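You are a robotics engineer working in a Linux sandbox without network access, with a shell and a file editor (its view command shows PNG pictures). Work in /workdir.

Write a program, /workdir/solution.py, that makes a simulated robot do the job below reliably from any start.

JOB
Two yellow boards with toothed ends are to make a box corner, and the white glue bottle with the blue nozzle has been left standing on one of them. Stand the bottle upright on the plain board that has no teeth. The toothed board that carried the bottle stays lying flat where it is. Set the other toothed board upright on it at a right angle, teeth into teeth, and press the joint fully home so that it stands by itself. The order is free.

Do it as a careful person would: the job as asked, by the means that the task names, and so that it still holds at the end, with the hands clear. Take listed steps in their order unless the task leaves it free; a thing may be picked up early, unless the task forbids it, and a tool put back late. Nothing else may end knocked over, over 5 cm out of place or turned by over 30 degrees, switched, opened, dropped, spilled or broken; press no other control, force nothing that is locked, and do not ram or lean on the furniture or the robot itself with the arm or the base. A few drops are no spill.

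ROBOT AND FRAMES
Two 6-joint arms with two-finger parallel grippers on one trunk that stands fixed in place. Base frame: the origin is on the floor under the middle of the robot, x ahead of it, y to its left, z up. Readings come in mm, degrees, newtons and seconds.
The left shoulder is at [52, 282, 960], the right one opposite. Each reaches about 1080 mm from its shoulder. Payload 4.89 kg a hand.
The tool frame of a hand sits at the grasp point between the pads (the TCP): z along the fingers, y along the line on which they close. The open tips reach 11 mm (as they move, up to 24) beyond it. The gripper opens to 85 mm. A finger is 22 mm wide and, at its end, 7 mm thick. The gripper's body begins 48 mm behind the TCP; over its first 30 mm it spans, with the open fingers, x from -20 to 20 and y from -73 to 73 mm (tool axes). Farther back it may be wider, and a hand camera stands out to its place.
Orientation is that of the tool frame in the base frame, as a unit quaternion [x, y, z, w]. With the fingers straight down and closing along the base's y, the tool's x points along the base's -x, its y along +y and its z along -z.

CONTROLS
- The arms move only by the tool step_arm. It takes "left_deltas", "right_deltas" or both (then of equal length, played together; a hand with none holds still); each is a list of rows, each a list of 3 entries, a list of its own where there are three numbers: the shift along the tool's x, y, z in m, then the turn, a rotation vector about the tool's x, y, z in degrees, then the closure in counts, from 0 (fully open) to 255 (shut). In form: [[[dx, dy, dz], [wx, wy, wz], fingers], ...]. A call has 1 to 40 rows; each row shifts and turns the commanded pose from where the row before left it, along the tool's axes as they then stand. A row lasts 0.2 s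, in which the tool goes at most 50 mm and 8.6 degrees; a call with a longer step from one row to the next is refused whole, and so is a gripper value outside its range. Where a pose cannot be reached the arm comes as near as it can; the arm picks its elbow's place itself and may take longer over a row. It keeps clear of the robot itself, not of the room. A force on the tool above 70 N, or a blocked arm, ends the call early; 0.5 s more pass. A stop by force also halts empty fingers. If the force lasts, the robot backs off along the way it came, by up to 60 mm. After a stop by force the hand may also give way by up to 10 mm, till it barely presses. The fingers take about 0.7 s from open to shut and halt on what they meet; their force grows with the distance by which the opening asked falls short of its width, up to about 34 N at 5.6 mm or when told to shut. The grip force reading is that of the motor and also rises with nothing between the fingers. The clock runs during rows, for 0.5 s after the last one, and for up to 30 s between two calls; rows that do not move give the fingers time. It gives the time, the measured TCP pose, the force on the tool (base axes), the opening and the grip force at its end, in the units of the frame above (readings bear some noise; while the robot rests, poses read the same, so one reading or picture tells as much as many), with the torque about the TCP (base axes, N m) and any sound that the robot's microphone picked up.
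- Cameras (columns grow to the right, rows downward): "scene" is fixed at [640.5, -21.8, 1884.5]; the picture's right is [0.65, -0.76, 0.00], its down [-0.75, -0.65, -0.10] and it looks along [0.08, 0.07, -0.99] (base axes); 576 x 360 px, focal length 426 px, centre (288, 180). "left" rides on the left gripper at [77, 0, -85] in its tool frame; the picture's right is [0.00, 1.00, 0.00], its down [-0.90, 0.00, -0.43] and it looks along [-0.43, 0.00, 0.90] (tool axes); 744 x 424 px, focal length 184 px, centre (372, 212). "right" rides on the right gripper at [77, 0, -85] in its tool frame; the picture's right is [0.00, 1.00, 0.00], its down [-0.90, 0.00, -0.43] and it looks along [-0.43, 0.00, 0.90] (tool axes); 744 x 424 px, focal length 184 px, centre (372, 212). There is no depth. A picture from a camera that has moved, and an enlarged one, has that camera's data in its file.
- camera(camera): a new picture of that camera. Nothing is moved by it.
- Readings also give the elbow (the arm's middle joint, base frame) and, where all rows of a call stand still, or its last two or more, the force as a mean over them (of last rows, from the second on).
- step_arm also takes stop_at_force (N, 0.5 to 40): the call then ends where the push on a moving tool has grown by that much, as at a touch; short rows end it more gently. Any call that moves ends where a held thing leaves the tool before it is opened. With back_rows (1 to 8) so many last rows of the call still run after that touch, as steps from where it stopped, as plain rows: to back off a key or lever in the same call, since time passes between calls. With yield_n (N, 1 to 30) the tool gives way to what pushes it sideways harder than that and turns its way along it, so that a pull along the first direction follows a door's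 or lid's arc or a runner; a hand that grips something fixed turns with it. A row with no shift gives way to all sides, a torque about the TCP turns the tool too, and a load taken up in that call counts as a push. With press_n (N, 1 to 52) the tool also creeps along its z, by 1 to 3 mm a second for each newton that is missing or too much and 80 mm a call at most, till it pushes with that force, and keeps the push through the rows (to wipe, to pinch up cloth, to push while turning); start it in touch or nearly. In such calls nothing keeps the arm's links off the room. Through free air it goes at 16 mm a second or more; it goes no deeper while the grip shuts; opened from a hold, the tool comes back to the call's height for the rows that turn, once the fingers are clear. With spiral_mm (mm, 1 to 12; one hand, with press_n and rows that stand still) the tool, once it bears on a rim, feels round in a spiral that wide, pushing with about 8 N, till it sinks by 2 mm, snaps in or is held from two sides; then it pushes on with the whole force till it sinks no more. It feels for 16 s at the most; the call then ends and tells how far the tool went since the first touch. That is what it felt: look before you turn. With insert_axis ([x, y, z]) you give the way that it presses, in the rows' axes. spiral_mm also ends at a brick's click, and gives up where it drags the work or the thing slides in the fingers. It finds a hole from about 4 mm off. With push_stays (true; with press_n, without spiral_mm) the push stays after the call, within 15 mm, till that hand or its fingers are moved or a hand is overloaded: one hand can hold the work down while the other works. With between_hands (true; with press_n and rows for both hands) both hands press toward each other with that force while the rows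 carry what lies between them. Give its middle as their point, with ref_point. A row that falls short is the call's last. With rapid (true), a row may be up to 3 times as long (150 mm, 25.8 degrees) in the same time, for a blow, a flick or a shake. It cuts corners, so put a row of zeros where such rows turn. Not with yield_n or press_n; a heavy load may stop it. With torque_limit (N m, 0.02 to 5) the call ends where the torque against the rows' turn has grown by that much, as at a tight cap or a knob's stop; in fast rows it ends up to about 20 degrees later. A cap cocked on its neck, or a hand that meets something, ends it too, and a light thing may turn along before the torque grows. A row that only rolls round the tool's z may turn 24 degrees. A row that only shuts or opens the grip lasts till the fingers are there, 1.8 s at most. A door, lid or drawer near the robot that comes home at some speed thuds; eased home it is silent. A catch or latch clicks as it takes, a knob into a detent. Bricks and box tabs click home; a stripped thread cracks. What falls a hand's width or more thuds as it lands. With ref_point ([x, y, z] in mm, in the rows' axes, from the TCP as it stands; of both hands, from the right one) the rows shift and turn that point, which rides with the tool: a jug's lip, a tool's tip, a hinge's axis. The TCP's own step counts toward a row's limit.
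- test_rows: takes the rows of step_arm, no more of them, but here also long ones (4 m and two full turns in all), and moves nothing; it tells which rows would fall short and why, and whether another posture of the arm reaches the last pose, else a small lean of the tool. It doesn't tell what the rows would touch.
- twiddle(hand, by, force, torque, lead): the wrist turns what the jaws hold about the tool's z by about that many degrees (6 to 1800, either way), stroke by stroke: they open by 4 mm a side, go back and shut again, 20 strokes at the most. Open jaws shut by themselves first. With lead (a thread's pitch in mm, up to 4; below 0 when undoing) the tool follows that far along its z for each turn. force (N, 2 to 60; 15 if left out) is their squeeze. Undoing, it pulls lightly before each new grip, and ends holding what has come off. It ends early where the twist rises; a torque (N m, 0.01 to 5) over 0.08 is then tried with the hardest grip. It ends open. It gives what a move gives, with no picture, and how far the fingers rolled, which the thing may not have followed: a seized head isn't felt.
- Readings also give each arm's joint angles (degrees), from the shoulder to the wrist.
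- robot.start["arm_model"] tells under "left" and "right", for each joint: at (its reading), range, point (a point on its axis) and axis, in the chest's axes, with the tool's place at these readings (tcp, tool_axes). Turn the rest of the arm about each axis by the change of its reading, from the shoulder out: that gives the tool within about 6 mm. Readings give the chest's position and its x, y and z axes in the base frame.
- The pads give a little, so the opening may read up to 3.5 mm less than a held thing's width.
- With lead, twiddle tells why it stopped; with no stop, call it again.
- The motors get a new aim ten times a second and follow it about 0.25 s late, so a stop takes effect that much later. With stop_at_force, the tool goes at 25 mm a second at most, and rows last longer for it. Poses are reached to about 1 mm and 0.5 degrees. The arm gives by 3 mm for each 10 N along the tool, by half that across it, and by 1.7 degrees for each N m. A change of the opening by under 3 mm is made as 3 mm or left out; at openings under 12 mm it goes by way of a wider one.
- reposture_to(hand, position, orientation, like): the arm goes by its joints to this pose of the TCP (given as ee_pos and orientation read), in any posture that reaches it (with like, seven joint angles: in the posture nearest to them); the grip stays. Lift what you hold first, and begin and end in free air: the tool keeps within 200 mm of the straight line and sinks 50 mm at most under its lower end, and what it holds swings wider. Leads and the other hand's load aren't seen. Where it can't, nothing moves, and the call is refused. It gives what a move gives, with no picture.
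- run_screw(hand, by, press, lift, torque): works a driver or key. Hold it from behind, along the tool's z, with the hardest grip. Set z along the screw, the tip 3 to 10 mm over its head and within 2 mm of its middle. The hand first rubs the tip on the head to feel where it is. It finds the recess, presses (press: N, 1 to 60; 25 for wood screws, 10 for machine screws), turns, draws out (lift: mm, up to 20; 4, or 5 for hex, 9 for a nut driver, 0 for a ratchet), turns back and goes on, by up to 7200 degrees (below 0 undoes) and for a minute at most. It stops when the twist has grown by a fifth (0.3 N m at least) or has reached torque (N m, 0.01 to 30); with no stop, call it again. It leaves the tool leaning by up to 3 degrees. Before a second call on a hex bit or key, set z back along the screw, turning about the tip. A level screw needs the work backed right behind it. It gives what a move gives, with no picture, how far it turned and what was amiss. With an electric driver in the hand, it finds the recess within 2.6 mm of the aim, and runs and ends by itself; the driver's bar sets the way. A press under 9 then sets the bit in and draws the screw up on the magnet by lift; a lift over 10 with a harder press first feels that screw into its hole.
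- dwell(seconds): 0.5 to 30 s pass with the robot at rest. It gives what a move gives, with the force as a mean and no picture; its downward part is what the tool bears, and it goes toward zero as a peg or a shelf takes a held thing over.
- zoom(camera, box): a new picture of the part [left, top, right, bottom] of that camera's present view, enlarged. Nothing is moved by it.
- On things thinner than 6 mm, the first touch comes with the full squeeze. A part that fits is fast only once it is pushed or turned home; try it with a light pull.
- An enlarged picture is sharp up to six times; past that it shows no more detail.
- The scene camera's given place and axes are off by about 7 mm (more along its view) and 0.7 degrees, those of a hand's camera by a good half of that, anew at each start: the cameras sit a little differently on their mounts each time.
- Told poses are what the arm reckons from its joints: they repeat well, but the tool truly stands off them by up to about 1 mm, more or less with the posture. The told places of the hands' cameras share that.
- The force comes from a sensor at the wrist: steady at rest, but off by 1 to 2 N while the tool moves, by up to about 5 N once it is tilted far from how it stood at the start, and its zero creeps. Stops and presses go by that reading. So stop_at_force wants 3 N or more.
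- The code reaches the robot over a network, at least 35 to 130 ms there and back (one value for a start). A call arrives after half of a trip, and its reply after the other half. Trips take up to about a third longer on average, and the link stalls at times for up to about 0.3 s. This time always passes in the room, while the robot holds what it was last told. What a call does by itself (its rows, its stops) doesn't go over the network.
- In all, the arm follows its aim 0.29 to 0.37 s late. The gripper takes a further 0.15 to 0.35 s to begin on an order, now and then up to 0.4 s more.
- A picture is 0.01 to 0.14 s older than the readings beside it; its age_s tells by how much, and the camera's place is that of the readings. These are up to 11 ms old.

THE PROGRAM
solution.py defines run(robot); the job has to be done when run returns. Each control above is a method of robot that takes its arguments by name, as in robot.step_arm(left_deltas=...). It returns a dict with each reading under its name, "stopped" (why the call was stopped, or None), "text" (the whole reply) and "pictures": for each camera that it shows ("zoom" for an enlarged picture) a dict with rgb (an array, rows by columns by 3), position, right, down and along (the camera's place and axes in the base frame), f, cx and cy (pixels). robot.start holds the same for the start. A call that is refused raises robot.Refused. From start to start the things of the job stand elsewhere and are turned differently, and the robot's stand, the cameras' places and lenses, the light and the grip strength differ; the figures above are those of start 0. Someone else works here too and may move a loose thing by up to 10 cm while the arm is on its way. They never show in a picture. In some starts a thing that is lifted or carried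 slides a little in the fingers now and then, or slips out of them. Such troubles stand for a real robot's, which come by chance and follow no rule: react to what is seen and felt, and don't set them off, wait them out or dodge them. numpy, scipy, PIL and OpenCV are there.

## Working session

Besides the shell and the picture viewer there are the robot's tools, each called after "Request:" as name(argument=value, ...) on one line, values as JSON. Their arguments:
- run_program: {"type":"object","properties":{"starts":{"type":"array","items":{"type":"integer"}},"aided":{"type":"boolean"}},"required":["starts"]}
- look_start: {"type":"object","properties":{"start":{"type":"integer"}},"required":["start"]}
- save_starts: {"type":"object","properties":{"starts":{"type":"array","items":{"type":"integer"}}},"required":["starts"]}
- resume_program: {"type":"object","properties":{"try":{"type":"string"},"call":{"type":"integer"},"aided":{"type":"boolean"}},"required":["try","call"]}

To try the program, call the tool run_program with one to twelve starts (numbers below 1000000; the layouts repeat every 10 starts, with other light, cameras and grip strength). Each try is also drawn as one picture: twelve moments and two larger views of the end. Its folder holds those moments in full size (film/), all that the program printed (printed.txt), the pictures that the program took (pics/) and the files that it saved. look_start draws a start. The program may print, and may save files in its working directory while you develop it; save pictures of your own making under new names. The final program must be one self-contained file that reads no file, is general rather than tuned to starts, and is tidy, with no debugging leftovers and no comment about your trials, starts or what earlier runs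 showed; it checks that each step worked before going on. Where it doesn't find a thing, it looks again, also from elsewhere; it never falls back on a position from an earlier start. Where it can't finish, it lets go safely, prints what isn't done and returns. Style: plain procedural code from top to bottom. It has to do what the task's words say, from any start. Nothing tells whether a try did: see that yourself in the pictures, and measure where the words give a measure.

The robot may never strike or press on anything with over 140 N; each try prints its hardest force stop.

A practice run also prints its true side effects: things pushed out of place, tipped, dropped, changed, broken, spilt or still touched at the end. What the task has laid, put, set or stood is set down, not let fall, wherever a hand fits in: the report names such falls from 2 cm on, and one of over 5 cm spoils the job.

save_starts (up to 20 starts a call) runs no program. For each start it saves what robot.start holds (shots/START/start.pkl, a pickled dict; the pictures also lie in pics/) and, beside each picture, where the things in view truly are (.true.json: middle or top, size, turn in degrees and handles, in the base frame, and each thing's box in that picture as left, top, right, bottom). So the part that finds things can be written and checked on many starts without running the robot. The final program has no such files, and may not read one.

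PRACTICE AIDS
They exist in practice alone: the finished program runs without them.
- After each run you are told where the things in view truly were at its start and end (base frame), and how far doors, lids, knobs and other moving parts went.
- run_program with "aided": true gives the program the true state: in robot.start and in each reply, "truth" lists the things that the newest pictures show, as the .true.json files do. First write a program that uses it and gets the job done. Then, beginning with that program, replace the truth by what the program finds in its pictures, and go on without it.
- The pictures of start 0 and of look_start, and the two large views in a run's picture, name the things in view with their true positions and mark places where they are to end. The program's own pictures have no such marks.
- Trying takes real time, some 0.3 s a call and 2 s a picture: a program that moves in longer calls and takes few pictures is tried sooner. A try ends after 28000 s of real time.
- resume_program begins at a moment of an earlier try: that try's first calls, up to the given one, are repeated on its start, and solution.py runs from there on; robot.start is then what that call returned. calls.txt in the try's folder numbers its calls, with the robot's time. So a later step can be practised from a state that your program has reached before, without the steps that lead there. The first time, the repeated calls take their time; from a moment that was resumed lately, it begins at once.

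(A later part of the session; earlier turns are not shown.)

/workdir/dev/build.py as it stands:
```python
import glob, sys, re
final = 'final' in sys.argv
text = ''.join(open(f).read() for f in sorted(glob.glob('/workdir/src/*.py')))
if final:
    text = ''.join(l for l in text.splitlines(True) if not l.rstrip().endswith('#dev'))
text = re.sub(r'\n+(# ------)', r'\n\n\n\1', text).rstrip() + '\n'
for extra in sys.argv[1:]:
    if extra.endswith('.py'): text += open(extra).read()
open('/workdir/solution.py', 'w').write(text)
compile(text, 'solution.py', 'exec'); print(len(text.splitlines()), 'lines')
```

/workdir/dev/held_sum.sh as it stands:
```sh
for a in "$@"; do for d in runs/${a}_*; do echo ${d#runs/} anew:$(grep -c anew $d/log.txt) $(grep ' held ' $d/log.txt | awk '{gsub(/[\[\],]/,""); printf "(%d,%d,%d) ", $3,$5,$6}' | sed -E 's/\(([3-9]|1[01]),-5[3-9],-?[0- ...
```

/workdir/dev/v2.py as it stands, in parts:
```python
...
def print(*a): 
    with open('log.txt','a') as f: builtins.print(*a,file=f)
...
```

```bash
cd /workdir && cat src/i_join.py src/j_run.py
```

```text
# ---------------------------------------------------------------- standing the loose board up

# Places of the upright board's teeth in the joint's axes (along the row, outward, up), from home.
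BESIDE, OVER = np.array([0, 33, 0.0]), np.array([-0.1, 3, DEPTH + 2])
END_GRIP, TOP_GRIP, PALM = 13, 30, 48
HIGH_WATCH, LOW_WATCH = (170, 340), (78, 150)


def lying_axes(pose):
    """A lying toothed board's axes with z up: along its teeth, toward their tips, up."""
    return frame(UP, np.cross(pose[1][:, 1], UP))


def joint_axes(flat):
    """Along the flat board's row of teeth, toward their tips, and across its upper face."""
    return flat[1] * [1, 1, np.sign(flat[1][2, 2])]


def mated(flat, offset):
    """The pose of the upright board, teeth down and fit to mesh, at this offset from home."""
    row, _, up = joint_axes(flat).T
    return flat[0] + joint_axes(flat) @ offset, np.column_stack([-row, -up, np.cross(row, up)])


def offset_of(board, flat):
    return (board[0] - flat[0]) @ joint_axes(flat)


def top_of(board):
    return board[0] + BACK * board[1][:, 1]


def grip_depth(board):
    return (tool('right')[0] - top_of(board)) @ board[1][:, 1]


def steer(robot, board, goal, **options):
    """Move the held board to a pose. Gives where it should now be."""
    before = tool('right')
    move(robot, 'right', carried(before, board, goal), **options)
    KNOWN['upright'] = carried(board, before, tool('right'))
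    return KNOWN['upright']


def watching(back, height):
    """A pose of the left hand over the flat board, facing its teeth."""
    out = lying_axes(KNOWN['flat'])[:, 1]
    return KNOWN['flat'][0] - back * out + height * UP, leaning(azimuth_of(out), 35, -1)


def watch_joint(robot):
    """Bring the left camera close to the flat board's teeth. True if it sees them."""
    move(robot, 'left', watching(*HIGH_WATCH))
    last = KNOWN['flat'][0]
    if not sight(robot, 'left', 'flat'):
        wide = look(robot, 'left')
        if not search(robot, 'flat', wide, board_top(), lambda pose: np.linalg.norm(pose[0] - last) < 125):
            return False
    move(robot, 'left', watching(*LOW_WATCH))
    return sight(robot, 'left', 'flat')


def best_fit(pic, starts, doubt, reaches, others):
    """Of a toothed board's fits from several starts, the one that most edge points speak for: merit, pose, share."""
    fits = [fit_board(pic, TOOTHED, start, doubt, reaches, others) for start in starts]
    return max(((len(lone_edges(pic, TOOTHED, pose, others)[0]) * (share - 0.5), pose, share)
                for pose, share, _ in fits), key=lambda fit: fit[0])


def match_upright(pic, guess, spans, least=0.65):
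    """The upright board near a guess, or None. It may have slid down and twisted in the fingers.

    Every height is tried by itself, since rows of teeth also fit fairly well at wrong heights.
    """
    others = [(TOOTHED, KNOWN['flat'])]
    row, _, across = guess[1].T
    drops, fits = np.arange(-3, max(0, offset_of(guess, KNOWN['flat'])[2]) + 2, 3), []
    for twists, span in (((-1, 0, 1), spans[0]), (np.arange(-18, 19, 1.5), max(spans[0], 36))):
        shifts = lattice([row, across, UP], [span, spans[1], 1.5], 1.5)
        starts = [slide_board(pic, TOOTHED, swung((guess[0] - drop * UP, guess[1]), across, twists), shifts, 1, others)
                  for drop in drops]
        fits.append(best_fit(pic, starts, [3, 3, 3, 0.4, 1, 0.7], (1.5, 1, 0.5, 0.3), others))
        _, board, share = max(fits, key=lambda fit: fit[0])
        if share > 0.75:
            break
    note('upright', offset_of(guess, KNOWN['flat']), '->', offset_of(board, KNOWN['flat']), turn_of(board[1] @ mated(KNOWN['flat'], OVER)[1].T), share, 'depth', float(grip_depth(board)))  #dev
    if share < least:
        return None
    KNOWN['upright'] = board
    return board


def see_upright(robot, guess, spans=(30, 3)):
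    """The upright board as the left camera sees it whole, or None. spans: how far along and across it may be."""
    return match_upright(look_at_board(robot, 'left', [guess], spans[0]), guess, spans)


def straight_over(board, tilt=0):
    """Tool axes over a board: fingers down or tilted along its row of teeth, the camera toward the robot."""
    row = board[1][:, 0]
    return leaning(azimuth_of(row * np.sign(row[0])), tilt, -1)


def draw_out(robot, distance):
    """Slide the lying loose board toward its plain end with the fingertips, so that it juts out farther."""
    board = KNOWN['loose']
    ahead, R = lying_axes(board)[:, 1], straight_over(board, 25)
    spot = board[0] - 75 * ahead + THICK / 2 * UP
    if move(robot, 'right', (spot + 120 * UP, R), (spot + 28 * UP, R), grip=OPEN):
        nudge(robot, 'right', -24 * UP, pace=3, stop_at_force=4)
        pressed = tool('right')[0] - 7 * UP
        drawn = pressed - (distance + 4) * ahead
        move(robot, 'right', (pressed, R), (drawn, R), (drawn + 36 * UP, R), pace=3)
        lay_anew('loose', (board[0] - distance * ahead, board[1]))


def grip_lying(robot):
    """Take the loose board by the plain end, which juts out over the bench's edge. True if it is held."""
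    side_grip = frame([1, 1, 0], np.array([-1, 1, 0]))
    stations = [([-20, 70, 150], frame([0.26, 0, -0.97], heading(-110))),
                ([-60, -60, 170], frame([1, 0, -1], np.array([-1, 0, -1]))),
                ([-20, -70, 120], side_grip), ([0, -45, 0], side_grip), ([0, 0, 0], side_grip)]
    for offset, R in stations:
        axes = lying_axes(KNOWN['loose'])
        pose = (KNOWN['loose'][0] + axes @ (offset + (BACK + END_GRIP) * Y), axes @ R)
        if offset[2] > 0:
            move(robot, 'right', pose, grip=WIDE, swing=6)
            seen = sight(robot, 'right', 'loose', teeth_in_view=False)
            if not seen or abs(KNOWN['loose'][0][2] - KNOWN['flat'][0][2]) > 8:
                return False
        elif not move(robot, 'right', pose, pace=25 if offset[1] else 5, stop_at_force=5):
            if NOW['stopped']:
                short = np.linalg.norm(tool('right')[0] - pose[0]) - offset[1]
                leave_board(robot)
                draw_out(robot, min(short, 40) + 12)
            return False
    pose, share, _ = match_lying(look_at_board(robot, 'left', [KNOWN['loose']], 12), KNOWN['loose'])
    note('leftview', pose[0] - KNOWN['loose'][0], share)  #dev
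    unmoved = share > 0.55 and np.linalg.norm(level(pose[0] - KNOWN['loose'][0])) < 10
    fit_to_mesh = KNOWN['loose'][1][:, 0] @ mated(KNOWN['flat'], BESIDE)[1][:, 0] > 0
    return unmoved and fit_to_mesh and shut_on_board(robot)


def shut_on_board(robot):
    fingers(robot, 'right', SHUT)
    return abs(opening('right') - THICK) < 4


def tip_up(robot):
    """Swing the gripped board up about the tips of its teeth, clear of the flat one. Gives its pose, or None."""
    lying, grip = KNOWN['loose'], tool('right')
    side, ahead, _ = lying_axes(lying).T
    pivot = lying[0] + DEPTH / 2 * ahead - THICK / 2 * UP
    draw = max(10, BESIDE[1] - offset_of((pivot + THICK / 2 * ahead, None), KNOWN['flat'])[1])
    poses = []
    for angle in range(0, 91, 5):
        Q, lift = turn(-angle * side), 1 + 3 * np.sin(np.radians(angle))
        poses.append((pivot + lift * UP - draw * min(1, angle / 30) * ahead + Q @ (grip[0] - pivot), Q @ grip[1]))
    KNOWN['upright'] = carried(lying, grip, poses[-1])
    move(robot, 'right', *poses)
    board = carried(lying, grip, tool('right'))
    angle = np.linalg.norm(turn_of(board[1] @ lying[1].T))
    if angle < 86 and opening('right') > 12:
        move(robot, 'right', *poses[int(angle // 5)::-1])
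    return board if angle >= 86 else None


def bring_beside(robot, board):
    """Carry the upright board just over the bench to its place beside the joint. Gives its pose, or None."""
    goal = mated(KNOWN['flat'], BESIDE + 4 * UP)
    for _ in range(12):
        board = see_upright(robot, board, (45, 6))
        if board is None or opening('right') < 12:
            return None
        way = goal[0] - board[0]
        distance = np.linalg.norm(level(way))
        if distance < 8:
            return board
        step = level(way) / np.ceil(distance / 70) + way[2] * UP * (grip_depth(board) > 7)
        board = steer(robot, board, (board[0] + step, goal[1]), pace=12)
    return None


def from_top(board, depth, tilt=0):
    """The tool's pose so far down the middle of the upright board's top."""
    return top_of(board) - depth * UP, straight_over(board, tilt)


def grip_top(robot, board):
    """Set the upright board down and take it anew from straight above. Gives its pose, or None."""
    upright = (board[0], frame(level(board[1][:, 2]), level(board[1][:, 0])))
    if board[1][2, 1] > -np.cos(np.radians(1.5)):
        board = steer(robot, board, upright, pace=8, swing=3)
    before = tool('right')
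    set_down(robot, 'right')
    board = carried(board, before, tool('right'))
    fingers(robot, 'right', AJAR)
    board = see_upright(robot, board)
    if board is None:
        return None
    (p, R), (goal, down) = tool('right'), from_top(board, TOP_GRIP)
    move(robot, 'right', (p, down), (goal - R[:, 1] * ((goal - p) @ R[:, 1]), down), pace=8, swing=6)
    return see_upright(robot, board) if shut_on_board(robot) else None


def take_lying(robot):
    """Find the lying loose board and stand it beside the joint, held from above. Gives its pose, or None."""
    if not find_loose(robot):
        return None
    KNOWN.pop('upright', None)
    if not (watch_joint(robot) and grip_lying(robot)):
        return None
    board = tip_up(robot)
    board = board and bring_beside(robot, board)
    return board and grip_top(robot, board)


def find_standing(robot):
    """The loose board, if it stands near where it was last upright, or None."""
    if 'upright' not in KNOWN:
        return None
    guess = mated(KNOWN['flat'], level(offset_of(KNOWN['upright'], KNOWN['flat'])) + OVER[2] * UP)
    return match_upright(look_at_board(robot, 'left', [guess], 75), guess, (75, 33), least=0.73)


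def take_standing(robot, board):
    """Take the standing board again, and bring it to the joint if it isn't there. Gives its pose, or None."""
    near = np.linalg.norm(level(offset_of(board, KNOWN['flat']))) < 50
    goal, R = from_top(board, TOP_GRIP) if near else from_top(board, END_GRIP + 3, 45)
    move(robot, 'right', (goal + 110 * UP, R), grip=OPEN)
    if not (move(robot, 'right', (goal, R), pace=5, stop_at_force=3) and shut_on_board(robot)):
        return None
    if near:
        return see_joint(robot, board)
    board = bring_beside(robot, steer(robot, board, (board[0] + 4 * UP, board[1])))
    return board and grip_top(robot, board)


# ---------------------------------------------------------------- making the joint

def match_flat(pic, board):
    """Follow the flat board, which the upright one may have pushed, in a picture of both. True if it is seen.

    Every width of the gap between them is tried by itself, since meshed teeth hide one another.
    """
    (p, R), others = KNOWN['flat'], [(TOOTHED, board)]
    row, out, _ = joint_axes((p, R)).T
    _, gap, height = offset_of(board, (p, R))
    for span in (0 if height > 11 else 5, 20):
        ways = np.unique(np.minimum(np.arange(-span, span + 1, 2.5), gap if height < DEPTH - 1.5 else np.inf))
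        twists, shifts = np.arange(-span, span + 1, 5) / 4, lattice([row], [span], 1)
        starts = [slide_board(pic, TOOTHED, swung((p + way * out, R), UP, twists), shifts, 1, others) for way in ways]
        _, flat, share = best_fit(pic, starts, [2, 2, 0.5, 0.1, 0.1, 0.5], (2, 1.5, 1, 0.5, 0.3), others)
        note('joint', offset_of(board, flat), 'flat', flat[0], share)  #dev
        if share > 0.65:
            KNOWN['flat'] = flat
            return True
    return False


def see_joint(robot, guess):
    """Measure both boards in one close picture of the teeth. Gives the upright one's pose, or None."""
    marks = np.array([(-84, -35, 45), (84, -35, 45), (0, -90, 10), (0, 15, 48)])
    pic = look_closer(robot, 'left', KNOWN['flat'][0] + marks @ joint_axes(KNOWN['flat']).T)
    board = match_upright(pic, guess, (5, 3)) or see_upright(robot, guess)
    return board if board and match_flat(pic, board) else None


def mesh_teeth(robot, board):
    """Bring the held board's teeth over the gaps and let them sink in. Gives its pose, or None."""
    misses = 0
    for _ in range(40):
        flat = KNOWN['flat']
        offset, aim = offset_of(board, flat), OVER + X * (0, 0.25, -0.25)[misses % 3]
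        skew = np.linalg.norm(turn_of(mated(flat, aim)[1] @ board[1].T))
        if grip_depth(board) < 16:
            board = grip_top(robot, board)
        elif offset[2] < DEPTH - 1.5 and offset[1] < 10 and skew < 2:
            return board
        elif offset[2] < DEPTH + 1:
            board = steer(robot, board, (board[0] + (DEPTH + 4 - offset[2]) * UP, board[1]), pace=8)
        elif skew < 0.7 and (np.abs(offset - aim) < [0.3, 1, 1]).all():
            board = steer(robot, board, (board[0] - 5 * UP, board[1]), pace=1, rest=2)
            misses += 1
        else:
            far = np.linalg.norm(offset - aim) > 10
            goal = mated(flat, aim + 2 * far * UP)
            board = steer(robot, board, (goal[0], goal[1] if skew > 0.5 else board[1]), pace=4, rest=2,
                          **({'stop_at_force': 6} if far else {}))
        board = board and see_joint(robot, board)
        if board is None or opening('right') < 12:
            return None
    return None


def seat(robot, board, shove):
    """Hold the meshed board halfway down and slide it in to the roots of the other's teeth. Gives its pose, or None.

    shove: how much farther in to go than the pictures ask for.
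    """
    for _ in range(7):
        _, outward, height = offset_of(board, KNOWN['flat'])
        if height < 11 and outward + shove < 1:
            return board
        if not 5 < height < 11:
            shift = (9 - height) * UP
        else:
            shift, shove = -(outward + shove + 0.2) * joint_axes(KNOWN['flat'])[:, 1], 0
        board = see_joint(robot, steer(robot, board, (board[0] + shift, board[1]), pace=1.5, stop_at_force=12))
        if board is None:
            return None
    return board


def press_with_palm(robot, force):
    """Open the fingers around the meshed board, press on its top with the palm and come away."""
    home = mated(KNOWN['flat'], np.zeros(3))
    fingers(robot, 'right', WIDE)
    move(robot, 'right', from_top(home, PALM - 14), pace=15, stop_at_force=10)
    move(robot, 'right', from_top(home, PALM + 26), pace=2, stop_at_force=force)
    move(robot, 'right', from_top(home, -35), pace=20)


def joint_is_home(robot):
    """Whether the joint has snapped in, and the board stands square and at the bottom of the gaps."""
    board = see_joint(robot, mated(KNOWN['flat'], 9 * UP))
    return (board is not None and NOW['snapped'] and (np.abs(offset_of(board, KNOWN['flat'])) < 2.5).all()
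            and abs(board[1][2, 1]) > np.cos(np.radians(2)))


def press_home(robot):
    """Press the seated board in with the fingers, then home with the palm. True if it then stands there."""
    nudge(robot, 'right', -24 * UP, pace=1.5, stop_at_force=28)
    for force in (36, 40):
        press_with_palm(robot, force)
        if joint_is_home(robot):
            return True
    return False


def leave_board(robot):
    """Set down what the right hand holds, open it and draw it back and up."""
    set_down(robot, 'right')
    fingers(robot, 'right', WIDE)
    p, R = tool('right')
    if p[2] < board_top() + 250:
        back = p - 60 * R[:, 2]
        move(robot, 'right', (back, R), (level(back) + (board_top() + 290) * UP, R), pace=25)
    move(robot, 'right', OUTLOOKS['right'][0])


def join_boards(robot):
    """Stand the loose board up and press it into the flat one. True if the joint is made."""
    pressed = False
    for _ in range(8):
        standing = find_standing(robot)
        board = take_standing(robot, standing) if standing else take_lying(robot)
        board = board and mesh_teeth(robot, board)
        board = board and seat(robot, board, shove=4 if pressed and not NOW['snapped'] else 0)
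        pressed = board is not None
        joined = pressed and press_home(robot)
        leave_board(robot)
        if joined:
            return True
    return False


# ---------------------------------------------------------------- the job

def run(robot):
    begin(robot)
    move(robot, 'right', OUTLOOKS['right'][0])
    if not find_carrier(robot):
        print('Not done: the bottle and the board under it were not found, so nothing was moved.')
        return
    plain, joined = None, False
    try:
        sight(robot, 'right', 'flat')
        align_scene_camera(robot, 'flat')
        if find_loose(robot):
            align_scene_camera(robot, 'loose')
        plain = move_bottle(robot, None)
        if plain is not None:
            joined = join_boards(robot)
            move(robot, 'left', watching(*HIGH_WATCH))
            plain = move_bottle(robot, plain)
    except robot.Refused as refusal:
        print('Stopped, because a call was refused:', refusal)
        for leave in (leave_bottle, leave_board):
            with suppress(robot.Refused):
                leave(robot)
    if plain is None:
        print('Not done: the bottle is not seen standing on the plain board.')
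    if not joined:
        print('Not done: the toothed boards are not joined.')
    note('END', plain is not None, joined)  #dev
```

Request:
run_program(starts=[845614,845610,23112,23104,7313,91532,62051,62042,50288,1275,409,306])

```text
start 845614: the program ran to its end; ended at 156 s after 124 calls; force stops 0; side effects: none; picture: runs/069_start845614/film.png
truly, at the start (base frame, mm): glue bottle middle [660.0, -20.0, 976.0], turned -90.0 degrees; uncut blank middle [744.0, 406.0, 879.0], turned -60.0 degrees; yellow pine side board middle [647.0, -60.0, 879.0], turned -90.0 degrees; yellow pine end board middle [815.0, -283.0, 879.0], turned 90.0 degrees
truly, at the end (base frame, mm): glue bottle middle [745.0, 405.0, 976.0], turned -62.0 degrees; uncut blank middle [744.0, 406.0, 879.0], turned -60.0 degrees; yellow pine side board middle [647.0, -60.0, 879.0], turned -90.0 degrees; yellow pine end board middle [647.0, -153.0, 973.0], turned -90.0 degrees

start 845610: the program ran to its end; ended at 160 s after 125 calls; force stops 0; side effects: none; picture: runs/069_start845610/film.png
truly, at the start (base frame, mm): glue bottle middle [710.0, 30.0, 976.0], turned -90.0 degrees; uncut blank middle [760.0, 303.0, 879.0], turned 12.0 degrees; yellow pine side board middle [697.0, -10.0, 879.0], turned -90.0 degrees
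truly, at the end (base frame, mm): glue bottle middle [754.0, 304.0, 976.0], turned -70.0 degrees; uncut blank middle [760.0, 303.0, 879.0], turned 12.0 degrees; yellow pine side board middle [698.0, -9.0, 879.0], turned -90.0 degrees; yellow pine end board middle [698.0, -102.0, 973.0], turned -90.0 degrees

start 23112: the program ran to its end; ended at 162 s after 124 calls; force stops 0; side effects: none; picture: runs/069_start23112/film.png
truly, at the start (base frame, mm): glue bottle middle [760.0, 30.0, 976.0], turned -90.0 degrees; uncut blank middle [809.0, 482.0, 879.0], turned -72.0 degrees; yellow pine side board middle [747.0, -10.0, 879.0], turned -90.0 degrees
truly, at the end (base frame, mm): glue bottle middle [807.0, 486.0, 976.0], turned -57.0 degrees; uncut blank middle [809.0, 482.0, 879.0], turned -72.0 degrees; yellow pine side board middle [747.0, -10.0, 879.0], turned -90.0 degrees; yellow pine end board middle [747.0, -103.0, 973.0], turned -90.0 degrees

start 23104: the program ran to its end; ended at 151 s after 118 calls; force stops 0; side effects: none; picture: runs/069_start23104/film.png
truly, at the start (base frame, mm): glue bottle middle [660.0, -20.0, 976.0], turned -90.0 degrees; uncut blank middle [744.0, 406.0, 879.0], turned -60.0 degrees; yellow pine side board middle [647.0, -60.0, 879.0], turned -90.0 degrees; yellow pine end board middle [815.0, -283.0, 879.0], turned 90.0 degrees
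truly, at the end (base frame, mm): glue bottle middle [745.0, 409.0, 976.0], turned -62.0 degrees; uncut blank middle [744.0, 406.0, 879.0], turned -60.0 degrees; yellow pine side board middle [648.0, -60.0, 879.0], turned -90.0 degrees; yellow pine end board middle [648.0, -153.0, 973.0], turned -90.0 degrees

start 7313: the program ran to its end; ended at 176 s after 132 calls; force stops 0; side effects: none; picture: runs/069_start7313/film.png
truly, at the start (base frame, mm): glue bottle middle [710.0, 30.0, 976.0], turned -90.0 degrees; uncut blank middle [762.0, 277.0, 879.0], turned -152.0 degrees; yellow pine side board middle [697.0, -10.0, 879.0], turned -90.0 degrees
truly, at the end (base frame, mm): glue bottle middle [758.0, 276.0, 976.0], turned -73.0 degrees; uncut blank middle [762.0, 277.0, 879.0], turned -152.0 degrees; yellow pine side board middle [698.0, -10.0, 879.0], turned -90.0 degrees; yellow pine end board middle [698.0, -104.0, 973.0], turned -90.0 degrees

start 91532: the program ran to its end; ended at 164 s after 124 calls; force stops 0; side effects: none; picture: runs/069_start91532/film.png
truly, at the start (base frame, mm): glue bottle middle [760.0, 30.0, 976.0], turned -90.0 degrees; uncut blank middle [809.0, 482.0, 879.0], turned -72.0 degrees; yellow pine side board middle [747.0, -10.0, 879.0], turned -90.0 degrees
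truly, at the end (base frame, mm): glue bottle middle [811.0, 480.0, 976.0], turned -58.0 degrees; uncut blank middle [809.0, 482.0, 879.0], turned -72.0 degrees; yellow pine side board middle [747.0, -10.0, 879.0], turned -90.0 degrees; yellow pine end board middle [747.0, -103.0, 973.0], turned -90.0 degrees

start 62051: the program ran to its end; ended at 198 s after 159 calls; force stops 0; side effects: none; picture: runs/069_start62051/film.png
truly, at the start (base frame, mm): glue bottle middle [710.0, -20.0, 976.0], turned -90.0 degrees; uncut blank middle [798.0, 259.0, 879.0], turned 178.0 degrees; yellow pine side board middle [697.0, -60.0, 879.0], turned -90.0 degrees
truly, at the end (base frame, mm): glue bottle middle [798.0, 258.0, 976.0], turned -76.0 degrees; uncut blank middle [798.0, 259.0, 879.0], turned 178.0 degrees; yellow pine side board middle [698.0, -60.0, 879.0], turned -90.0 degrees; yellow pine end board middle [698.0, -153.0, 973.0], turned -90.0 degrees

start 62042: the program ran to its end; ended at 207 s after 158 calls; force stops 0; side effects: none; picture: runs/069_start62042/film.png
truly, at the start (base frame, mm): glue bottle middle [760.0, 30.0, 976.0], turned -90.0 degrees; uncut blank middle [809.0, 482.0, 879.0], turned -72.0 degrees; yellow pine side board middle [747.0, -10.0, 879.0], turned -90.0 degrees
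truly, at the end (base frame, mm): glue bottle middle [809.0, 483.0, 976.0], turned -60.0 degrees; uncut blank middle [809.0, 482.0, 879.0], turned -72.0 degrees; yellow pine side board middle [747.0, -10.0, 879.0], turned -90.0 degrees; yellow pine end board middle [747.0, -103.0, 973.0], turned -90.0 degrees

start 50288: the program ran to its end; ended at 155 s after 124 calls; force stops 0; side effects: none; picture: runs/069_start50288/film.png
truly, at the start (base frame, mm): glue bottle middle [760.0, 80.0, 976.0], turned -90.0 degrees; uncut blank middle [822.0, 318.0, 879.0], turned 52.0 degrees; yellow pine side board middle [747.0, 40.0, 879.0], turned -90.0 degrees; yellow pine end board middle [915.0, -183.0, 879.0], turned 90.0 degrees
truly, at the end (base frame, mm): glue bottle middle [821.0, 318.0, 976.0], turned -68.0 degrees; uncut blank middle [822.0, 318.0, 879.0], turned 52.0 degrees; yellow pine side board middle [748.0, 40.0, 879.0], turned -90.0 degrees; yellow pine end board middle [748.0, -53.0, 973.0], turned -90.0 degrees

start 1275: the program ran to its end; ended at 203 s after 160 calls; force stops 0; side effects: none; picture: runs/069_start1275/film.png
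truly, at the start (base frame, mm): glue bottle middle [710.0, -20.0, 976.0], turned -90.0 degrees; uncut blank middle [745.0, 256.0, 879.0], turned 89.0 degrees; yellow pine side board middle [697.0, -60.0, 879.0], turned -90.0 degrees; yellow pine end board middle [865.0, -283.0, 879.0], turned 90.0 degrees
truly, at the end (base frame, mm): glue bottle middle [745.0, 259.0, 976.0], turned -74.0 degrees; uncut blank middle [745.0, 256.0, 879.0], turned 89.0 degrees; yellow pine side board middle [697.0, -60.0, 879.0], turned -90.0 degrees; yellow pine end board middle [697.0, -153.0, 973.0], turned -90.0 degrees

start 409: the program ran to its end; ended at 155 s after 120 calls; force stops 0; side effects: none; picture: runs/069_start409/film.png
truly, at the start (base frame, mm): glue bottle middle [710.0, 30.0, 976.0], turned -90.0 degrees; uncut blank middle [761.0, 308.0, 879.0], turned -148.0 degrees; yellow pine side board middle [697.0, -10.0, 879.0], turned -90.0 degrees; yellow pine end board middle [865.0, -233.0, 879.0], turned 90.0 degrees
truly, at the end (base frame, mm): glue bottle middle [759.0, 305.0, 976.0], turned -70.0 degrees; uncut blank middle [761.0, 308.0, 879.0], turned -148.0 degrees; yellow pine side board middle [697.0, -10.0, 879.0], turned -90.0 degrees; yellow pine end board middle [697.0, -103.0, 973.0], turned -90.0 degrees

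start 306: the program ran to its end; ended at 172 s after 135 calls; force stops 0; side effects: none; picture: runs/069_start306/film.png
truly, at the start (base frame, mm): glue bottle middle [760.0, 80.0, 976.0], turned -90.0 degrees; uncut blank middle [863.0, 329.0, 879.0], turned 109.0 degrees; yellow pine side board middle [747.0, 40.0, 879.0], turned -90.0 degrees
truly, at the end (base frame, mm): glue bottle middle [861.0, 326.0, 976.0], turned -69.0 degrees; uncut blank middle [863.0, 329.0, 879.0], turned 109.0 degrees; yellow pine side board middle [747.0, 40.0, 879.0], turned -90.0 degrees; yellow pine end board middle [747.0, -53.0, 973.0], turned -90.0 degrees
```

```bash
cd /workdir && python3 dev/scan2.py 069; bash dev/held_sum.sh 069; for d in runs/069_*; do echo "$d: $(cat $d/printed.txt | head -3)"; done
```

```text
069_start1275 202.9 ['146s z25:-24', '158s z24:-24']
069_start7313 174.9 ['116s z24:-23']
069_start62042 206.4 sight 0.65
069_start62051 197.5 lean 19; ['147s z24:-24']
069_start1275 anew:0 .(11,-67,3) (8,-78,2) ...........
069_start23104 anew:0 ......(12,-57,2) (12,-57,2) (13,-57,3) (13,-57,2) ..(12,-57,2) .(9,-60,1)
069_start23112 anew:0 .........(12,-57,1) (12,-57,1) (12,-57,1) (12,-57,1) .(12,-57,1) .
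069_start306 anew:0 ..........
069_start409 anew:0 ...........
069_start50288 anew:0 ..........
069_start62042 anew:0 ..(13,-68,1) (12,-68,0) (14,-68,1) (14,-69,1) (14,-69,1) (15,-69,1) (16,-99,-2) ..........
069_start62051 anew:0 .(11,-68,3) (11,-68,3) (11,-68,2) (11,-68,3) (-17,-87,19) (-17,-87,19) (-17,-87,0) (-17,-87,0) (-18,-86,0) (-17,-86,0) (-18,-86,0) ....
069_start7313 anew:0 ..........
069_start845610 anew:0 ...........
069_start845614 anew:0 ...............
069_start91532 anew:0 ................
runs/069_start1275: 
runs/069_start23104: 
runs/069_start23112: 
runs/069_start306: 
runs/069_start409: 
runs/069_start50288: 
runs/069_start62042: 
runs/069_start62051: 
runs/069_start7313: 
runs/069_start845610: 
runs/069_start845614: 
runs/069_start91532: 
```

```bash
cd /workdir && for d in runs/069_*; do echo "== $d"; grep -E " (search|sight|align|leftview) " $d/log.txt | awk '{print $2,$3,$4,$5,$6}' | tr '\n' ';' | cut -c1-600; echo; done
```

```text
== runs/069_start1275
search left flat 0.54 [684.0,;sight right flat 0.8 0.58;align flat 0.97 [8.88, -14.87,;search right loose 0.57 [866.0,;align loose 0.82 [1.03, -0.1,;sight left flat 0.97 0.3;sight left flat 0.79 0.64;sight left flat 0.97 0.75;sight left flat 0.78 0.64;sight right loose 0.89 0.0;sight left flat 0.96 0.83;sight left flat 0.92 0.72;sight right loose 0.98 0.98;sight right loose 0.95 0.95;sight right loose 0.94 0.94;leftview [0.6, -0.57, -0.16] 0.91;

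== runs/069_start23104
search left flat 0.47 [642.0,;sight right flat 0.85 0.0;align flat 0.42 [0.89, -3.14,;search right loose 0.63 [820.0,;align loose 0.91 [2.67, -4.44,;sight left flat 0.95 0.58;sight left flat 0.79 0.66;sight right loose 0.94 0.0;sight left flat 0.95 0.84;sight left flat 0.95 0.74;sight right loose 1.0 1.0;sight right loose 0.99 0.99;sight right loose 0.98 0.98;leftview [-0.23, 1.5, 0.61] 0.94;

== runs/069_start23112
search left flat 0.49 [738.0,;sight right flat 0.77 0.6;align flat 0.93 [18.97, -0.76,;search right loose 0.4 [918.0,;align loose 0.9 [-0.14, 0.14,;sight left flat 0.96 0.73;sight left flat 0.79 0.64;sight right loose 0.91 0.0;sight left flat 0.95 0.8;sight left flat 0.94 0.73;sight right loose 1.0 1.0;sight right loose 0.91 0.91;sight right loose 0.96 0.96;leftview [1.0, -0.99, 0.64] 0.88;

== runs/069_start306
search left flat 0.54 [740.0,;sight right flat 0.88 0.66;align flat 0.96 [-2.29, -15.61,;search right loose 0.56 [914.0,;align loose 0.94 [-0.31, 0.41,;sight left flat 0.98 0.0;sight left flat 0.8 0.64;sight right loose 0.92 0.0;sight left flat 0.97 0.8;sight left flat 0.89 0.69;sight right loose 1.0 1.0;sight right loose 0.98 0.98;sight right loose 0.93 0.93;leftview [0.67, -1.13, 0.82] 0.9;

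== runs/069_start409
search left flat 0.48 [692.0,;sight right flat 0.75 0.53;align flat 0.97 [5.71, -0.14,;search right loose 0.47 [864.0,;align loose 0.76 [-0.66, 0.49,;sight left flat 0.95 0.75;sight left flat 0.79 0.66;sight right loose 0.91 0.0;sight left flat 0.91 0.8;sight left flat 0.88 0.7;sight right loose 0.99 0.99;sight right loose 0.9 0.9;sight right loose 0.93 0.93;leftview [-0.15, 0.75, -0.09] 0.83;

== runs/069_start50288
search left flat 0.56 [744.0,;sight right flat 0.83 0.63;align flat 0.97 [-4.28, 2.78,;search right loose 0.53 [916.0,;align loose 0.98 [-0.38, 0.05,;sight left flat 0.99 0.0;sight left flat 0.76 0.57;sight right loose 0.91 0.0;sight left flat 0.97 0.85;sight left flat 0.94 0.78;sight right loose 0.99 0.99;sight right loose 0.98 0.98;sight right loose 0.93 0.93;leftview [-0.71, -1.1, 2.22] 0.93;

== runs/069_start62042
search left flat 0.54 [740.0,;sight right flat 0.89 0.65;align flat 0.94 [-2.36, -0.92,;search right loose 0.58 [914.0,;align loose 0.89 [-0.13, -0.12,;sight left flat 0.94 0.72;sight left flat 0.79 0.66;sight left flat 0.99 0.83;sight left flat 0.65 0.58;sight right loose 0.96 0.0;sight left flat 0.93 0.82;sight left flat 0.92 0.75;sight right loose 0.99 0.99;sight right loose 0.97 0.97;sight right loose 0.97 0.97;leftview [-0.39, -0.15, 0.24] 0.92;

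== runs/069_start62051
search left flat 0.52 [682.0,;sight right flat 0.84 0.7;align flat 0.99 [-1.13, 8.88,;search right loose 0.63 [862.0,;align loose 0.88 [-0.7, 0.78,;sight left flat 0.98 0.39;sight left flat 0.77 0.67;sight left flat 0.98 0.8;sight left flat 0.87 0.0;sight right loose 0.93 0.0;sight left flat 0.95 0.82;sight left flat 0.9 0.69;sight right loose 0.99 0.99;sight right loose 0.98 0.98;sight right loose 0.97 0.97;leftview [-0.5, -2.02, 0.96] 0.88;

== runs/069_start7313
search left flat 0.43 [738.0,;sight right flat 0.84 0.66;align flat 0.97 [-11.35, -2.55,;search right loose 0.62 [864.0,;align loose 0.86 [0.37, -0.16,;sight left flat 0.96 0.6;sight left flat 0.8 0.66;sight right loose 0.96 0.0;sight left flat 0.96 0.84;sight left flat 0.93 0.73;sight right loose 1.0 1.0;sight right loose 0.95 0.95;sight right loose 0.98 0.98;leftview [1.15, -0.06, 0.94] 0.95;

== runs/069_start845610
search left flat 0.42 [660.0,;sight right flat 0.87 0.66;align flat 0.96 [-4.92, -6.26,;search right loose 0.62 [862.0,;align loose 0.97 [-0.28, -0.39,;sight left flat 0.97 0.42;sight left flat 0.79 0.65;sight right loose 0.96 0.0;sight left flat 0.96 0.84;sight left flat 0.93 0.74;sight right loose 1.0 1.0;sight right loose 0.95 0.95;sight right loose 0.97 0.97;leftview [0.58, 0.07, -0.0] 0.91;

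== runs/069_start845614
search left flat 0.49 [646.0,;sight right flat 0.76 0.26;align flat 0.96 [1.31, -1.74,;search right loose 0.51 [818.0,;align loose 0.96 [0.3, 0.41,;sight left flat 0.94 0.0;sight left flat 0.78 0.64;sight right loose 0.83 0.0;sight left flat 0.98 0.83;sight left flat 0.93 0.73;sight right loose 0.94 0.94;sight right loose 0.84 0.84;sight right loose 0.92 0.92;leftview [0.63, 0.36, 0.68] 0.94;

== runs/069_start91532
search left flat 0.56 [734.0,;sight right flat 0.86 0.67;align flat 0.7 [-3.0, 8.15,;search right loose 0.57 [918.0,;align loose 0.87 [-1.03, 8.57,;sight left flat 0.95 0.75;sight left flat 0.73 0.63;sight right loose 0.88 0.0;sight left flat 0.91 0.8;sight left flat 0.89 0.69;sight right loose 0.84 0.84;sight right loose 0.95 0.95;sight right loose 0.94 0.94;leftview [-1.13, -0.58, -0.41] 0.84;
```

```bash
cd /workdir && grep -E " align " runs/067_start23104/log.txt runs/069_start23104/log.txt runs/066_start91532/log.txt runs/069_start91532/log.txt | cut -c1-220; ls runs/069_start23104/pics | head -20
```

```text
runs/067_start23104/log.txt:   3.6 align flat 0.51 [1.02, -3.03, -8.52] [0.0, 0.0, 0.0, 0.0, 0.0, 0.0]
runs/067_start23104/log.txt:   7.4 align loose 0.91 [2.76, -4.53, -7.08] [-4.58, -9.66, -7.91, -0.48, 0.17, 0.15]
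runs/069_start23104/log.txt:   3.6 align flat 0.42 [0.89, -3.14, -8.6] [0.0, 0.0, 0.0, 0.0, 0.0, 0.0]
runs/069_start23104/log.txt:   7.3 align loose 0.91 [2.67, -4.44, -6.99] [-4.29, -9.75, -7.78, -0.48, 0.16, 0.16]
runs/066_start91532/log.txt:   3.9 align flat 0.68 [-2.96, 8.25, -4.15] [0.0, 0.0, 0.0, 0.0, 0.0, 0.0]
runs/066_start91532/log.txt:   7.5 align loose 0.87 [-0.87, 8.7, -4.89] [-7.41, -4.36, 0.26, 0.11, 0.69, -0.31]
runs/069_start91532/log.txt:   3.9 align flat 0.7 [-3.0, 8.15, -4.2] [0.0, 0.0, 0.0, 0.0, 0.0, 0.0]
runs/069_start91532/log.txt:   7.9 align loose 0.87 [-1.03, 8.57, -4.88] [-7.63, -4.38, 0.28, 0.12, 0.69, -0.3]
000_left.json
000_left.png
000_right.json
000_right.png
000_scene.json
000_scene.png
003_left.json
003_left.png
004_zoom.json
004_zoom.png
005_zoom.json
005_zoom.png
007_zoom.json
007_zoom.png
009_right.json
009_right.png
010_zoom.json
010_zoom.png
011_zoom.json
011_zoom.png
```

```bash
cd /workdir && for r in 066 067 068 069; do for d in runs/${r}_*; do grep -E " align " $d/log.txt | awk -v d=$d '$4<0.73{print d,$2,$3,$4}'; done; done
```

```text
runs/066_start1274 align flat 0.61
runs/066_start244 align flat 0.61
runs/066_start247 align flat 0.67
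runs/066_start402 align flat 0.64
runs/066_start91532 align flat 0.68
runs/067_start23104 align flat 0.51
runs/068_start845622 align flat 0.58
runs/069_start23104 align flat 0.42
runs/069_start91532 align flat 0.7
```

```bash
cd /workdir && python3 dev/build.py final && cp solution.py final_v13.py && rm -rf src_v13 && cp -r src src_v13 && grep -nE "note\(|#dev|open\(|truth|pickle|imwrite|\.save|import " solution.py; awk 'length>120' solution.py | wc -l; grep -nE "print\(" solution.py; grep -n "#" solution.py | grep -v "^[0-9]*:# -----" ; python3 -m pyflakes solution.py 2>&1 | head; python3 - <<'E'
import ast,re
src=open('/workdir/solution.py').read()
t=ast.parse(src)
names=[n.name for n in t.body if isinstance(n,ast.FunctionDef)]
for n in t.body:
    if isinstance(n,ast.Assign):
        for tg in n.targets:
            names+= [e.id for e in ast.walk(tg) if isinstance(e,ast.Name)]
print([n for n in names if len(re.findall(r'\b'+n+r'\b',src))<2])
E
md5sum solution.py; cat dev/final_slides.py
```

```text
1394 lines
7:from contextlib import suppress
9:import cv2
10:import numpy as np
11:from scipy.optimize import least_squares
12:from scipy.spatial.transform import Rotation
0
1373:        print('Not done: the bottle and the board under it were not found, so nothing was moved.')
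1387:        print('Stopped, because a call was refused:', refusal)
1392:        print('Not done: the bottle is not seen standing on the plain board.')
1394:        print('Not done: the toothed boards are not joined.')
14:# The boards. A toothed board's frame sits in the middle of its row of teeth:
15:# x along the row (a tooth lies at the +x edge), y toward the tips, z across the thickness.
339:# One Kalman filter holds, six numbers each, the errors of the cameras on their mounts
340:# and the poses of both toothed boards. Seeing a board from several sides sorts these apart.
434:# Its blue cap and nozzle as rings (height over the foot, radius), its body as ovals (height, two half axes).
438:INSET = 1.0  # pixels by which a patch's outline lies inside the thing's true edge
644:# Poses from which each hand overlooks the bench: its usual one, then others to look again from.
888:    for tilt in (GRIP_TILT - 90, -5):  # the steeper hand reaches farther
1005:# Places of the upright board's teeth in the joint's axes (along the row, outward, up), from home.
python3.13: No module named pyflakes
['run']
ebac71a352893795bf71033d355d3d9b  solution.py
import sys; sys.path.insert(0,'dev')
from h import *
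g=lib(); UP=g['UP']
for d in sorted(glob.glob('runs/059_*')):
    seq=[]
    for f in sorted(glob.glob(d+'/pics/*_left.png'))[1:]:
        pic=load(f)
        # tool pose from the camera's place on the hand
        C=np.column_stack([pic['right'],pic['down'],pic['along']])
        L=np.array([[0,1,0],[-0.9,0,-0.43],[-0.43,0,0.9]]).T; L=L/np.linalg.norm(L,axis=0)
        R=C@L.T; p=pic['position']-R@[77,0,-85]
        tilt=np.degrees(np.arccos(-R[2,2]))
        if not(55<tilt<90 and p[2]<1000): continue
        def pose_of(n):
            A=g['turn'](n[3]*R[:,1])@g['frame'](UP,R[:,2]); return p+A@n[:3],A
        gr=np.array([6,0,-55,0.]); best=(9,None)
        for o in g['blue_patches'](pic):
            if np.linalg.norm(g['cap_by_size'](pic,o)-(p+73*UP))<90:
                n,m=g['fit_blue']([(pic,o)],pose_of,gr+[1,0,-10,0],[7,5,20,25],[gr,gr+[0,0,-30,0]])
                if m<best[0]: best=(m,n)
        if best[1] is not None and best[0]<1 and best[1][0]<35: seq.append(int(round(-best[1][2])))
    jumps=[b-a for a,b in zip(seq,seq[1:]) if b-a>=4]
    print(d[5:],'bottle slides (mm):',jumps,' grip heights',seq,flush=True)
```

Request:
run_program(starts=[530170,530171,530172,530173,530174,530175,530176,530177,530178,530179,4460,4461])

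```text
start 530170: the program ran to its end; ended at 142 s after 114 calls; force stops 0; side effects: none; picture: runs/070_start530170/film.png
truly, at the start (base frame, mm): glue bottle middle [710.0, 30.0, 976.0], turned -90.0 degrees; uncut blank middle [760.0, 303.0, 879.0], turned 12.0 degrees; yellow pine side board middle [697.0, -10.0, 879.0], turned -90.0 degrees; yellow pine end board middle [865.0, -233.0, 879.0], turned 90.0 degrees
truly, at the end (base frame, mm): glue bottle middle [761.0, 306.0, 976.0], turned -71.0 degrees; uncut blank middle [760.0, 303.0, 879.0], turned 12.0 degrees; yellow pine side board middle [697.0, -10.0, 879.0], turned -90.0 degrees; yellow pine end board middle [697.0, -103.0, 973.0], turned -90.0 degrees

start 530171: the program ran to its end; ended at 151 s after 122 calls; force stops 0; side effects: none; picture: runs/070_start530171/film.png
truly, at the start (base frame, mm): glue bottle middle [710.0, -20.0, 976.0], turned -90.0 degrees; uncut blank middle [798.0, 259.0, 879.0], turned 178.0 degrees; yellow pine side board middle [697.0, -60.0, 879.0], turned -90.0 degrees; yellow pine end board middle [865.0, -283.0, 879.0], turned 90.0 degrees
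truly, at the end (base frame, mm): glue bottle middle [799.0, 255.0, 976.0], turned -74.0 degrees; uncut blank middle [798.0, 259.0, 879.0], turned 178.0 degrees; yellow pine side board middle [698.0, -60.0, 879.0], turned -90.0 degrees; yellow pine end board middle [698.0, -153.0, 973.0], turned -90.0 degrees

start 530172: the program ran to its end; ended at 162 s after 124 calls; force stops 0; side effects: none; picture: runs/070_start530172/film.png
truly, at the start (base frame, mm): glue bottle middle [760.0, 30.0, 976.0], turned -90.0 degrees; uncut blank middle [809.0, 482.0, 879.0], turned -72.0 degrees; yellow pine side board middle [747.0, -10.0, 879.0], turned -90.0 degrees
truly, at the end (base frame, mm): glue bottle middle [807.0, 486.0, 976.0], turned -57.0 degrees; uncut blank middle [809.0, 482.0, 879.0], turned -72.0 degrees; yellow pine side board middle [747.0, -10.0, 879.0], turned -90.0 degrees; yellow pine end board middle [747.0, -103.0, 973.0], turned -90.0 degrees

start 530173: the program ran to its end; ended at 146 s after 114 calls; force stops 0; side effects: none; picture: runs/070_start530173/film.png
truly, at the start (base frame, mm): glue bottle middle [710.0, 30.0, 976.0], turned -90.0 degrees; uncut blank middle [762.0, 277.0, 879.0], turned -152.0 degrees; yellow pine side board middle [697.0, -10.0, 879.0], turned -90.0 degrees; yellow pine end board middle [865.0, -233.0, 879.0], turned 90.0 degrees
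truly, at the end (base frame, mm): glue bottle middle [765.0, 282.0, 976.0], turned -73.0 degrees; uncut blank middle [762.0, 277.0, 879.0], turned -152.0 degrees; yellow pine side board middle [698.0, -10.0, 879.0], turned -90.0 degrees; yellow pine end board middle [698.0, -103.0, 973.0], turned -90.0 degrees

start 530174: the program ran to its end; ended at 148 s after 122 calls; force stops 0; side effects: none; picture: runs/070_start530174/film.png
truly, at the start (base frame, mm): glue bottle middle [660.0, -20.0, 976.0], turned -90.0 degrees; uncut blank middle [744.0, 406.0, 879.0], turned -59.0 degrees; yellow pine side board middle [647.0, -60.0, 879.0], turned -90.0 degrees; yellow pine end board middle [815.0, -283.0, 879.0], turned 90.0 degrees
truly, at the end (base frame, mm): glue bottle middle [742.0, 404.0, 976.0], turned -62.0 degrees; uncut blank middle [744.0, 406.0, 879.0], turned -59.0 degrees; yellow pine side board middle [647.0, -60.0, 879.0], turned -90.0 degrees; yellow pine end board middle [647.0, -153.0, 973.0], turned -90.0 degrees

start 530175: the program ran to its end; ended at 152 s after 114 calls; force stops 0; side effects: none; picture: runs/070_start530175/film.png
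truly, at the start (base frame, mm): glue bottle middle [710.0, -20.0, 976.0], turned -90.0 degrees; uncut blank middle [745.0, 256.0, 879.0], turned 89.0 degrees; yellow pine side board middle [697.0, -60.0, 879.0], turned -90.0 degrees
truly, at the end (base frame, mm): glue bottle middle [746.0, 251.0, 976.0], turned -74.0 degrees; uncut blank middle [745.0, 256.0, 879.0], turned 89.0 degrees; yellow pine side board middle [698.0, -60.0, 879.0], turned -90.0 degrees; yellow pine end board middle [698.0, -153.0, 973.0], turned -90.0 degrees

start 530176: the program ran to its end; ended at 159 s after 137 calls; force stops 0; side effects: none; picture: runs/070_start530176/film.png
truly, at the start (base frame, mm): glue bottle middle [760.0, 80.0, 976.0], turned -90.0 degrees; uncut blank middle [863.0, 329.0, 879.0], turned 109.0 degrees; yellow pine side board middle [747.0, 40.0, 879.0], turned -90.0 degrees
truly, at the end (base frame, mm): glue bottle middle [861.0, 327.0, 976.0], turned -66.0 degrees; uncut blank middle [863.0, 329.0, 879.0], turned 109.0 degrees; yellow pine side board middle [747.0, 40.0, 879.0], turned -90.0 degrees; yellow pine end board middle [747.0, -53.0, 973.0], turned -90.0 degrees

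start 530177: the program ran to its end; ended at 153 s after 118 calls; force stops 0; side effects: none; picture: runs/070_start530177/film.png
truly, at the start (base frame, mm): glue bottle middle [710.0, 30.0, 976.0], turned -90.0 degrees; uncut blank middle [854.0, 377.0, 879.0], turned 51.0 degrees; yellow pine side board middle [697.0, -10.0, 879.0], turned -90.0 degrees
truly, at the end (base frame, mm): glue bottle middle [854.0, 376.0, 976.0], turned -65.0 degrees; uncut blank middle [854.0, 377.0, 879.0], turned 52.0 degrees; yellow pine side board middle [698.0, -7.0, 879.0], turned -90.0 degrees; yellow pine end board middle [698.0, -100.0, 973.0], turned -90.0 degrees

start 530178: the program ran to its end; ended at 160 s after 132 calls; force stops 0; side effects: none; picture: runs/070_start530178/film.png
truly, at the start (base frame, mm): glue bottle middle [760.0, 80.0, 976.0], turned -90.0 degrees; uncut blank middle [822.0, 318.0, 879.0], turned 52.0 degrees; yellow pine side board middle [747.0, 40.0, 879.0], turned -90.0 degrees
truly, at the end (base frame, mm): glue bottle middle [823.0, 319.0, 976.0], turned -70.0 degrees; uncut blank middle [822.0, 318.0, 879.0], turned 52.0 degrees; yellow pine side board middle [747.0, 40.0, 879.0], turned -90.0 degrees; yellow pine end board middle [747.0, -53.0, 973.0], turned -90.0 degrees

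start 530179: the program ran to its end; ended at 145 s after 114 calls; force stops 0; side effects: none; picture: runs/070_start530179/film.png
truly, at the start (base frame, mm): glue bottle middle [710.0, 30.0, 976.0], turned -90.0 degrees; uncut blank middle [761.0, 308.0, 879.0], turned -148.0 degrees; yellow pine side board middle [697.0, -10.0, 879.0], turned -90.0 degrees
truly, at the end (base frame, mm): glue bottle middle [757.0, 310.0, 976.0], turned -70.0 degrees; uncut blank middle [761.0, 308.0, 879.0], turned -148.0 degrees; yellow pine side board middle [697.0, -10.0, 879.0], turned -90.0 degrees; yellow pine end board middle [697.0, -103.0, 973.0], turned -90.0 degrees

start 4460: the program ran to its end; ended at 177 s after 140 calls; force stops 0; side effects: none; picture: runs/070_start4460/film.png
truly, at the start (base frame, mm): glue bottle middle [710.0, 30.0, 976.0], turned -90.0 degrees; uncut blank middle [760.0, 303.0, 879.0], turned 12.0 degrees; yellow pine side board middle [697.0, -10.0, 879.0], turned -90.0 degrees
truly, at the end (base frame, mm): glue bottle middle [758.0, 301.0, 976.0], turned -69.0 degrees; uncut blank middle [760.0, 303.0, 879.0], turned 12.0 degrees; yellow pine side board middle [698.0, -9.0, 879.0], turned -90.0 degrees; yellow pine end board middle [698.0, -102.0, 973.0], turned -90.0 degrees

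start 4461: the program ran to its end; ended at 148 s after 122 calls; force stops 0; side effects: none; picture: runs/070_start4461/film.png
truly, at the start (base frame, mm): glue bottle middle [710.0, -20.0, 976.0], turned -90.0 degrees; uncut blank middle [798.0, 259.0, 879.0], turned 178.0 degrees; yellow pine side board middle [697.0, -60.0, 879.0], turned -90.0 degrees; yellow pine end board middle [865.0, -283.0, 879.0], turned 90.0 degrees
truly, at the end (base frame, mm): glue bottle middle [799.0, 257.0, 976.0], turned -74.0 degrees; uncut blank middle [798.0, 259.0, 879.0], turned 178.0 degrees; yellow pine side board middle [697.0, -60.0, 879.0], turned -90.0 degrees; yellow pine end board middle [697.0, -153.0, 973.0], turned -90.0 degrees
```

```bash
cd /workdir && md5sum solution.py final_v13.py && ls -d runs/07* && for d in runs/070_*; do echo "$d: [$(cat $d/printed.txt | head -3)]"; done
```

```text
ebac71a352893795bf71033d355d3d9b  solution.py
ebac71a352893795bf71033d355d3d9b  final_v13.py
runs/070_start4460
runs/070_start4461
runs/070_start530170
runs/070_start530171
runs/070_start530172
runs/070_start530173
runs/070_start530174
runs/070_start530175
runs/070_start530176
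runs/070_start530177
runs/070_start530178
runs/070_start530179
runs/070_start4460: []
runs/070_start4461: []
runs/070_start530170: []
runs/070_start530171: []
runs/070_start530172: []
runs/070_start530173: []
runs/070_start530174: []
runs/070_start530175: []
runs/070_start530176: []
runs/070_start530177: []
runs/070_start530178: []
runs/070_start530179: []
```

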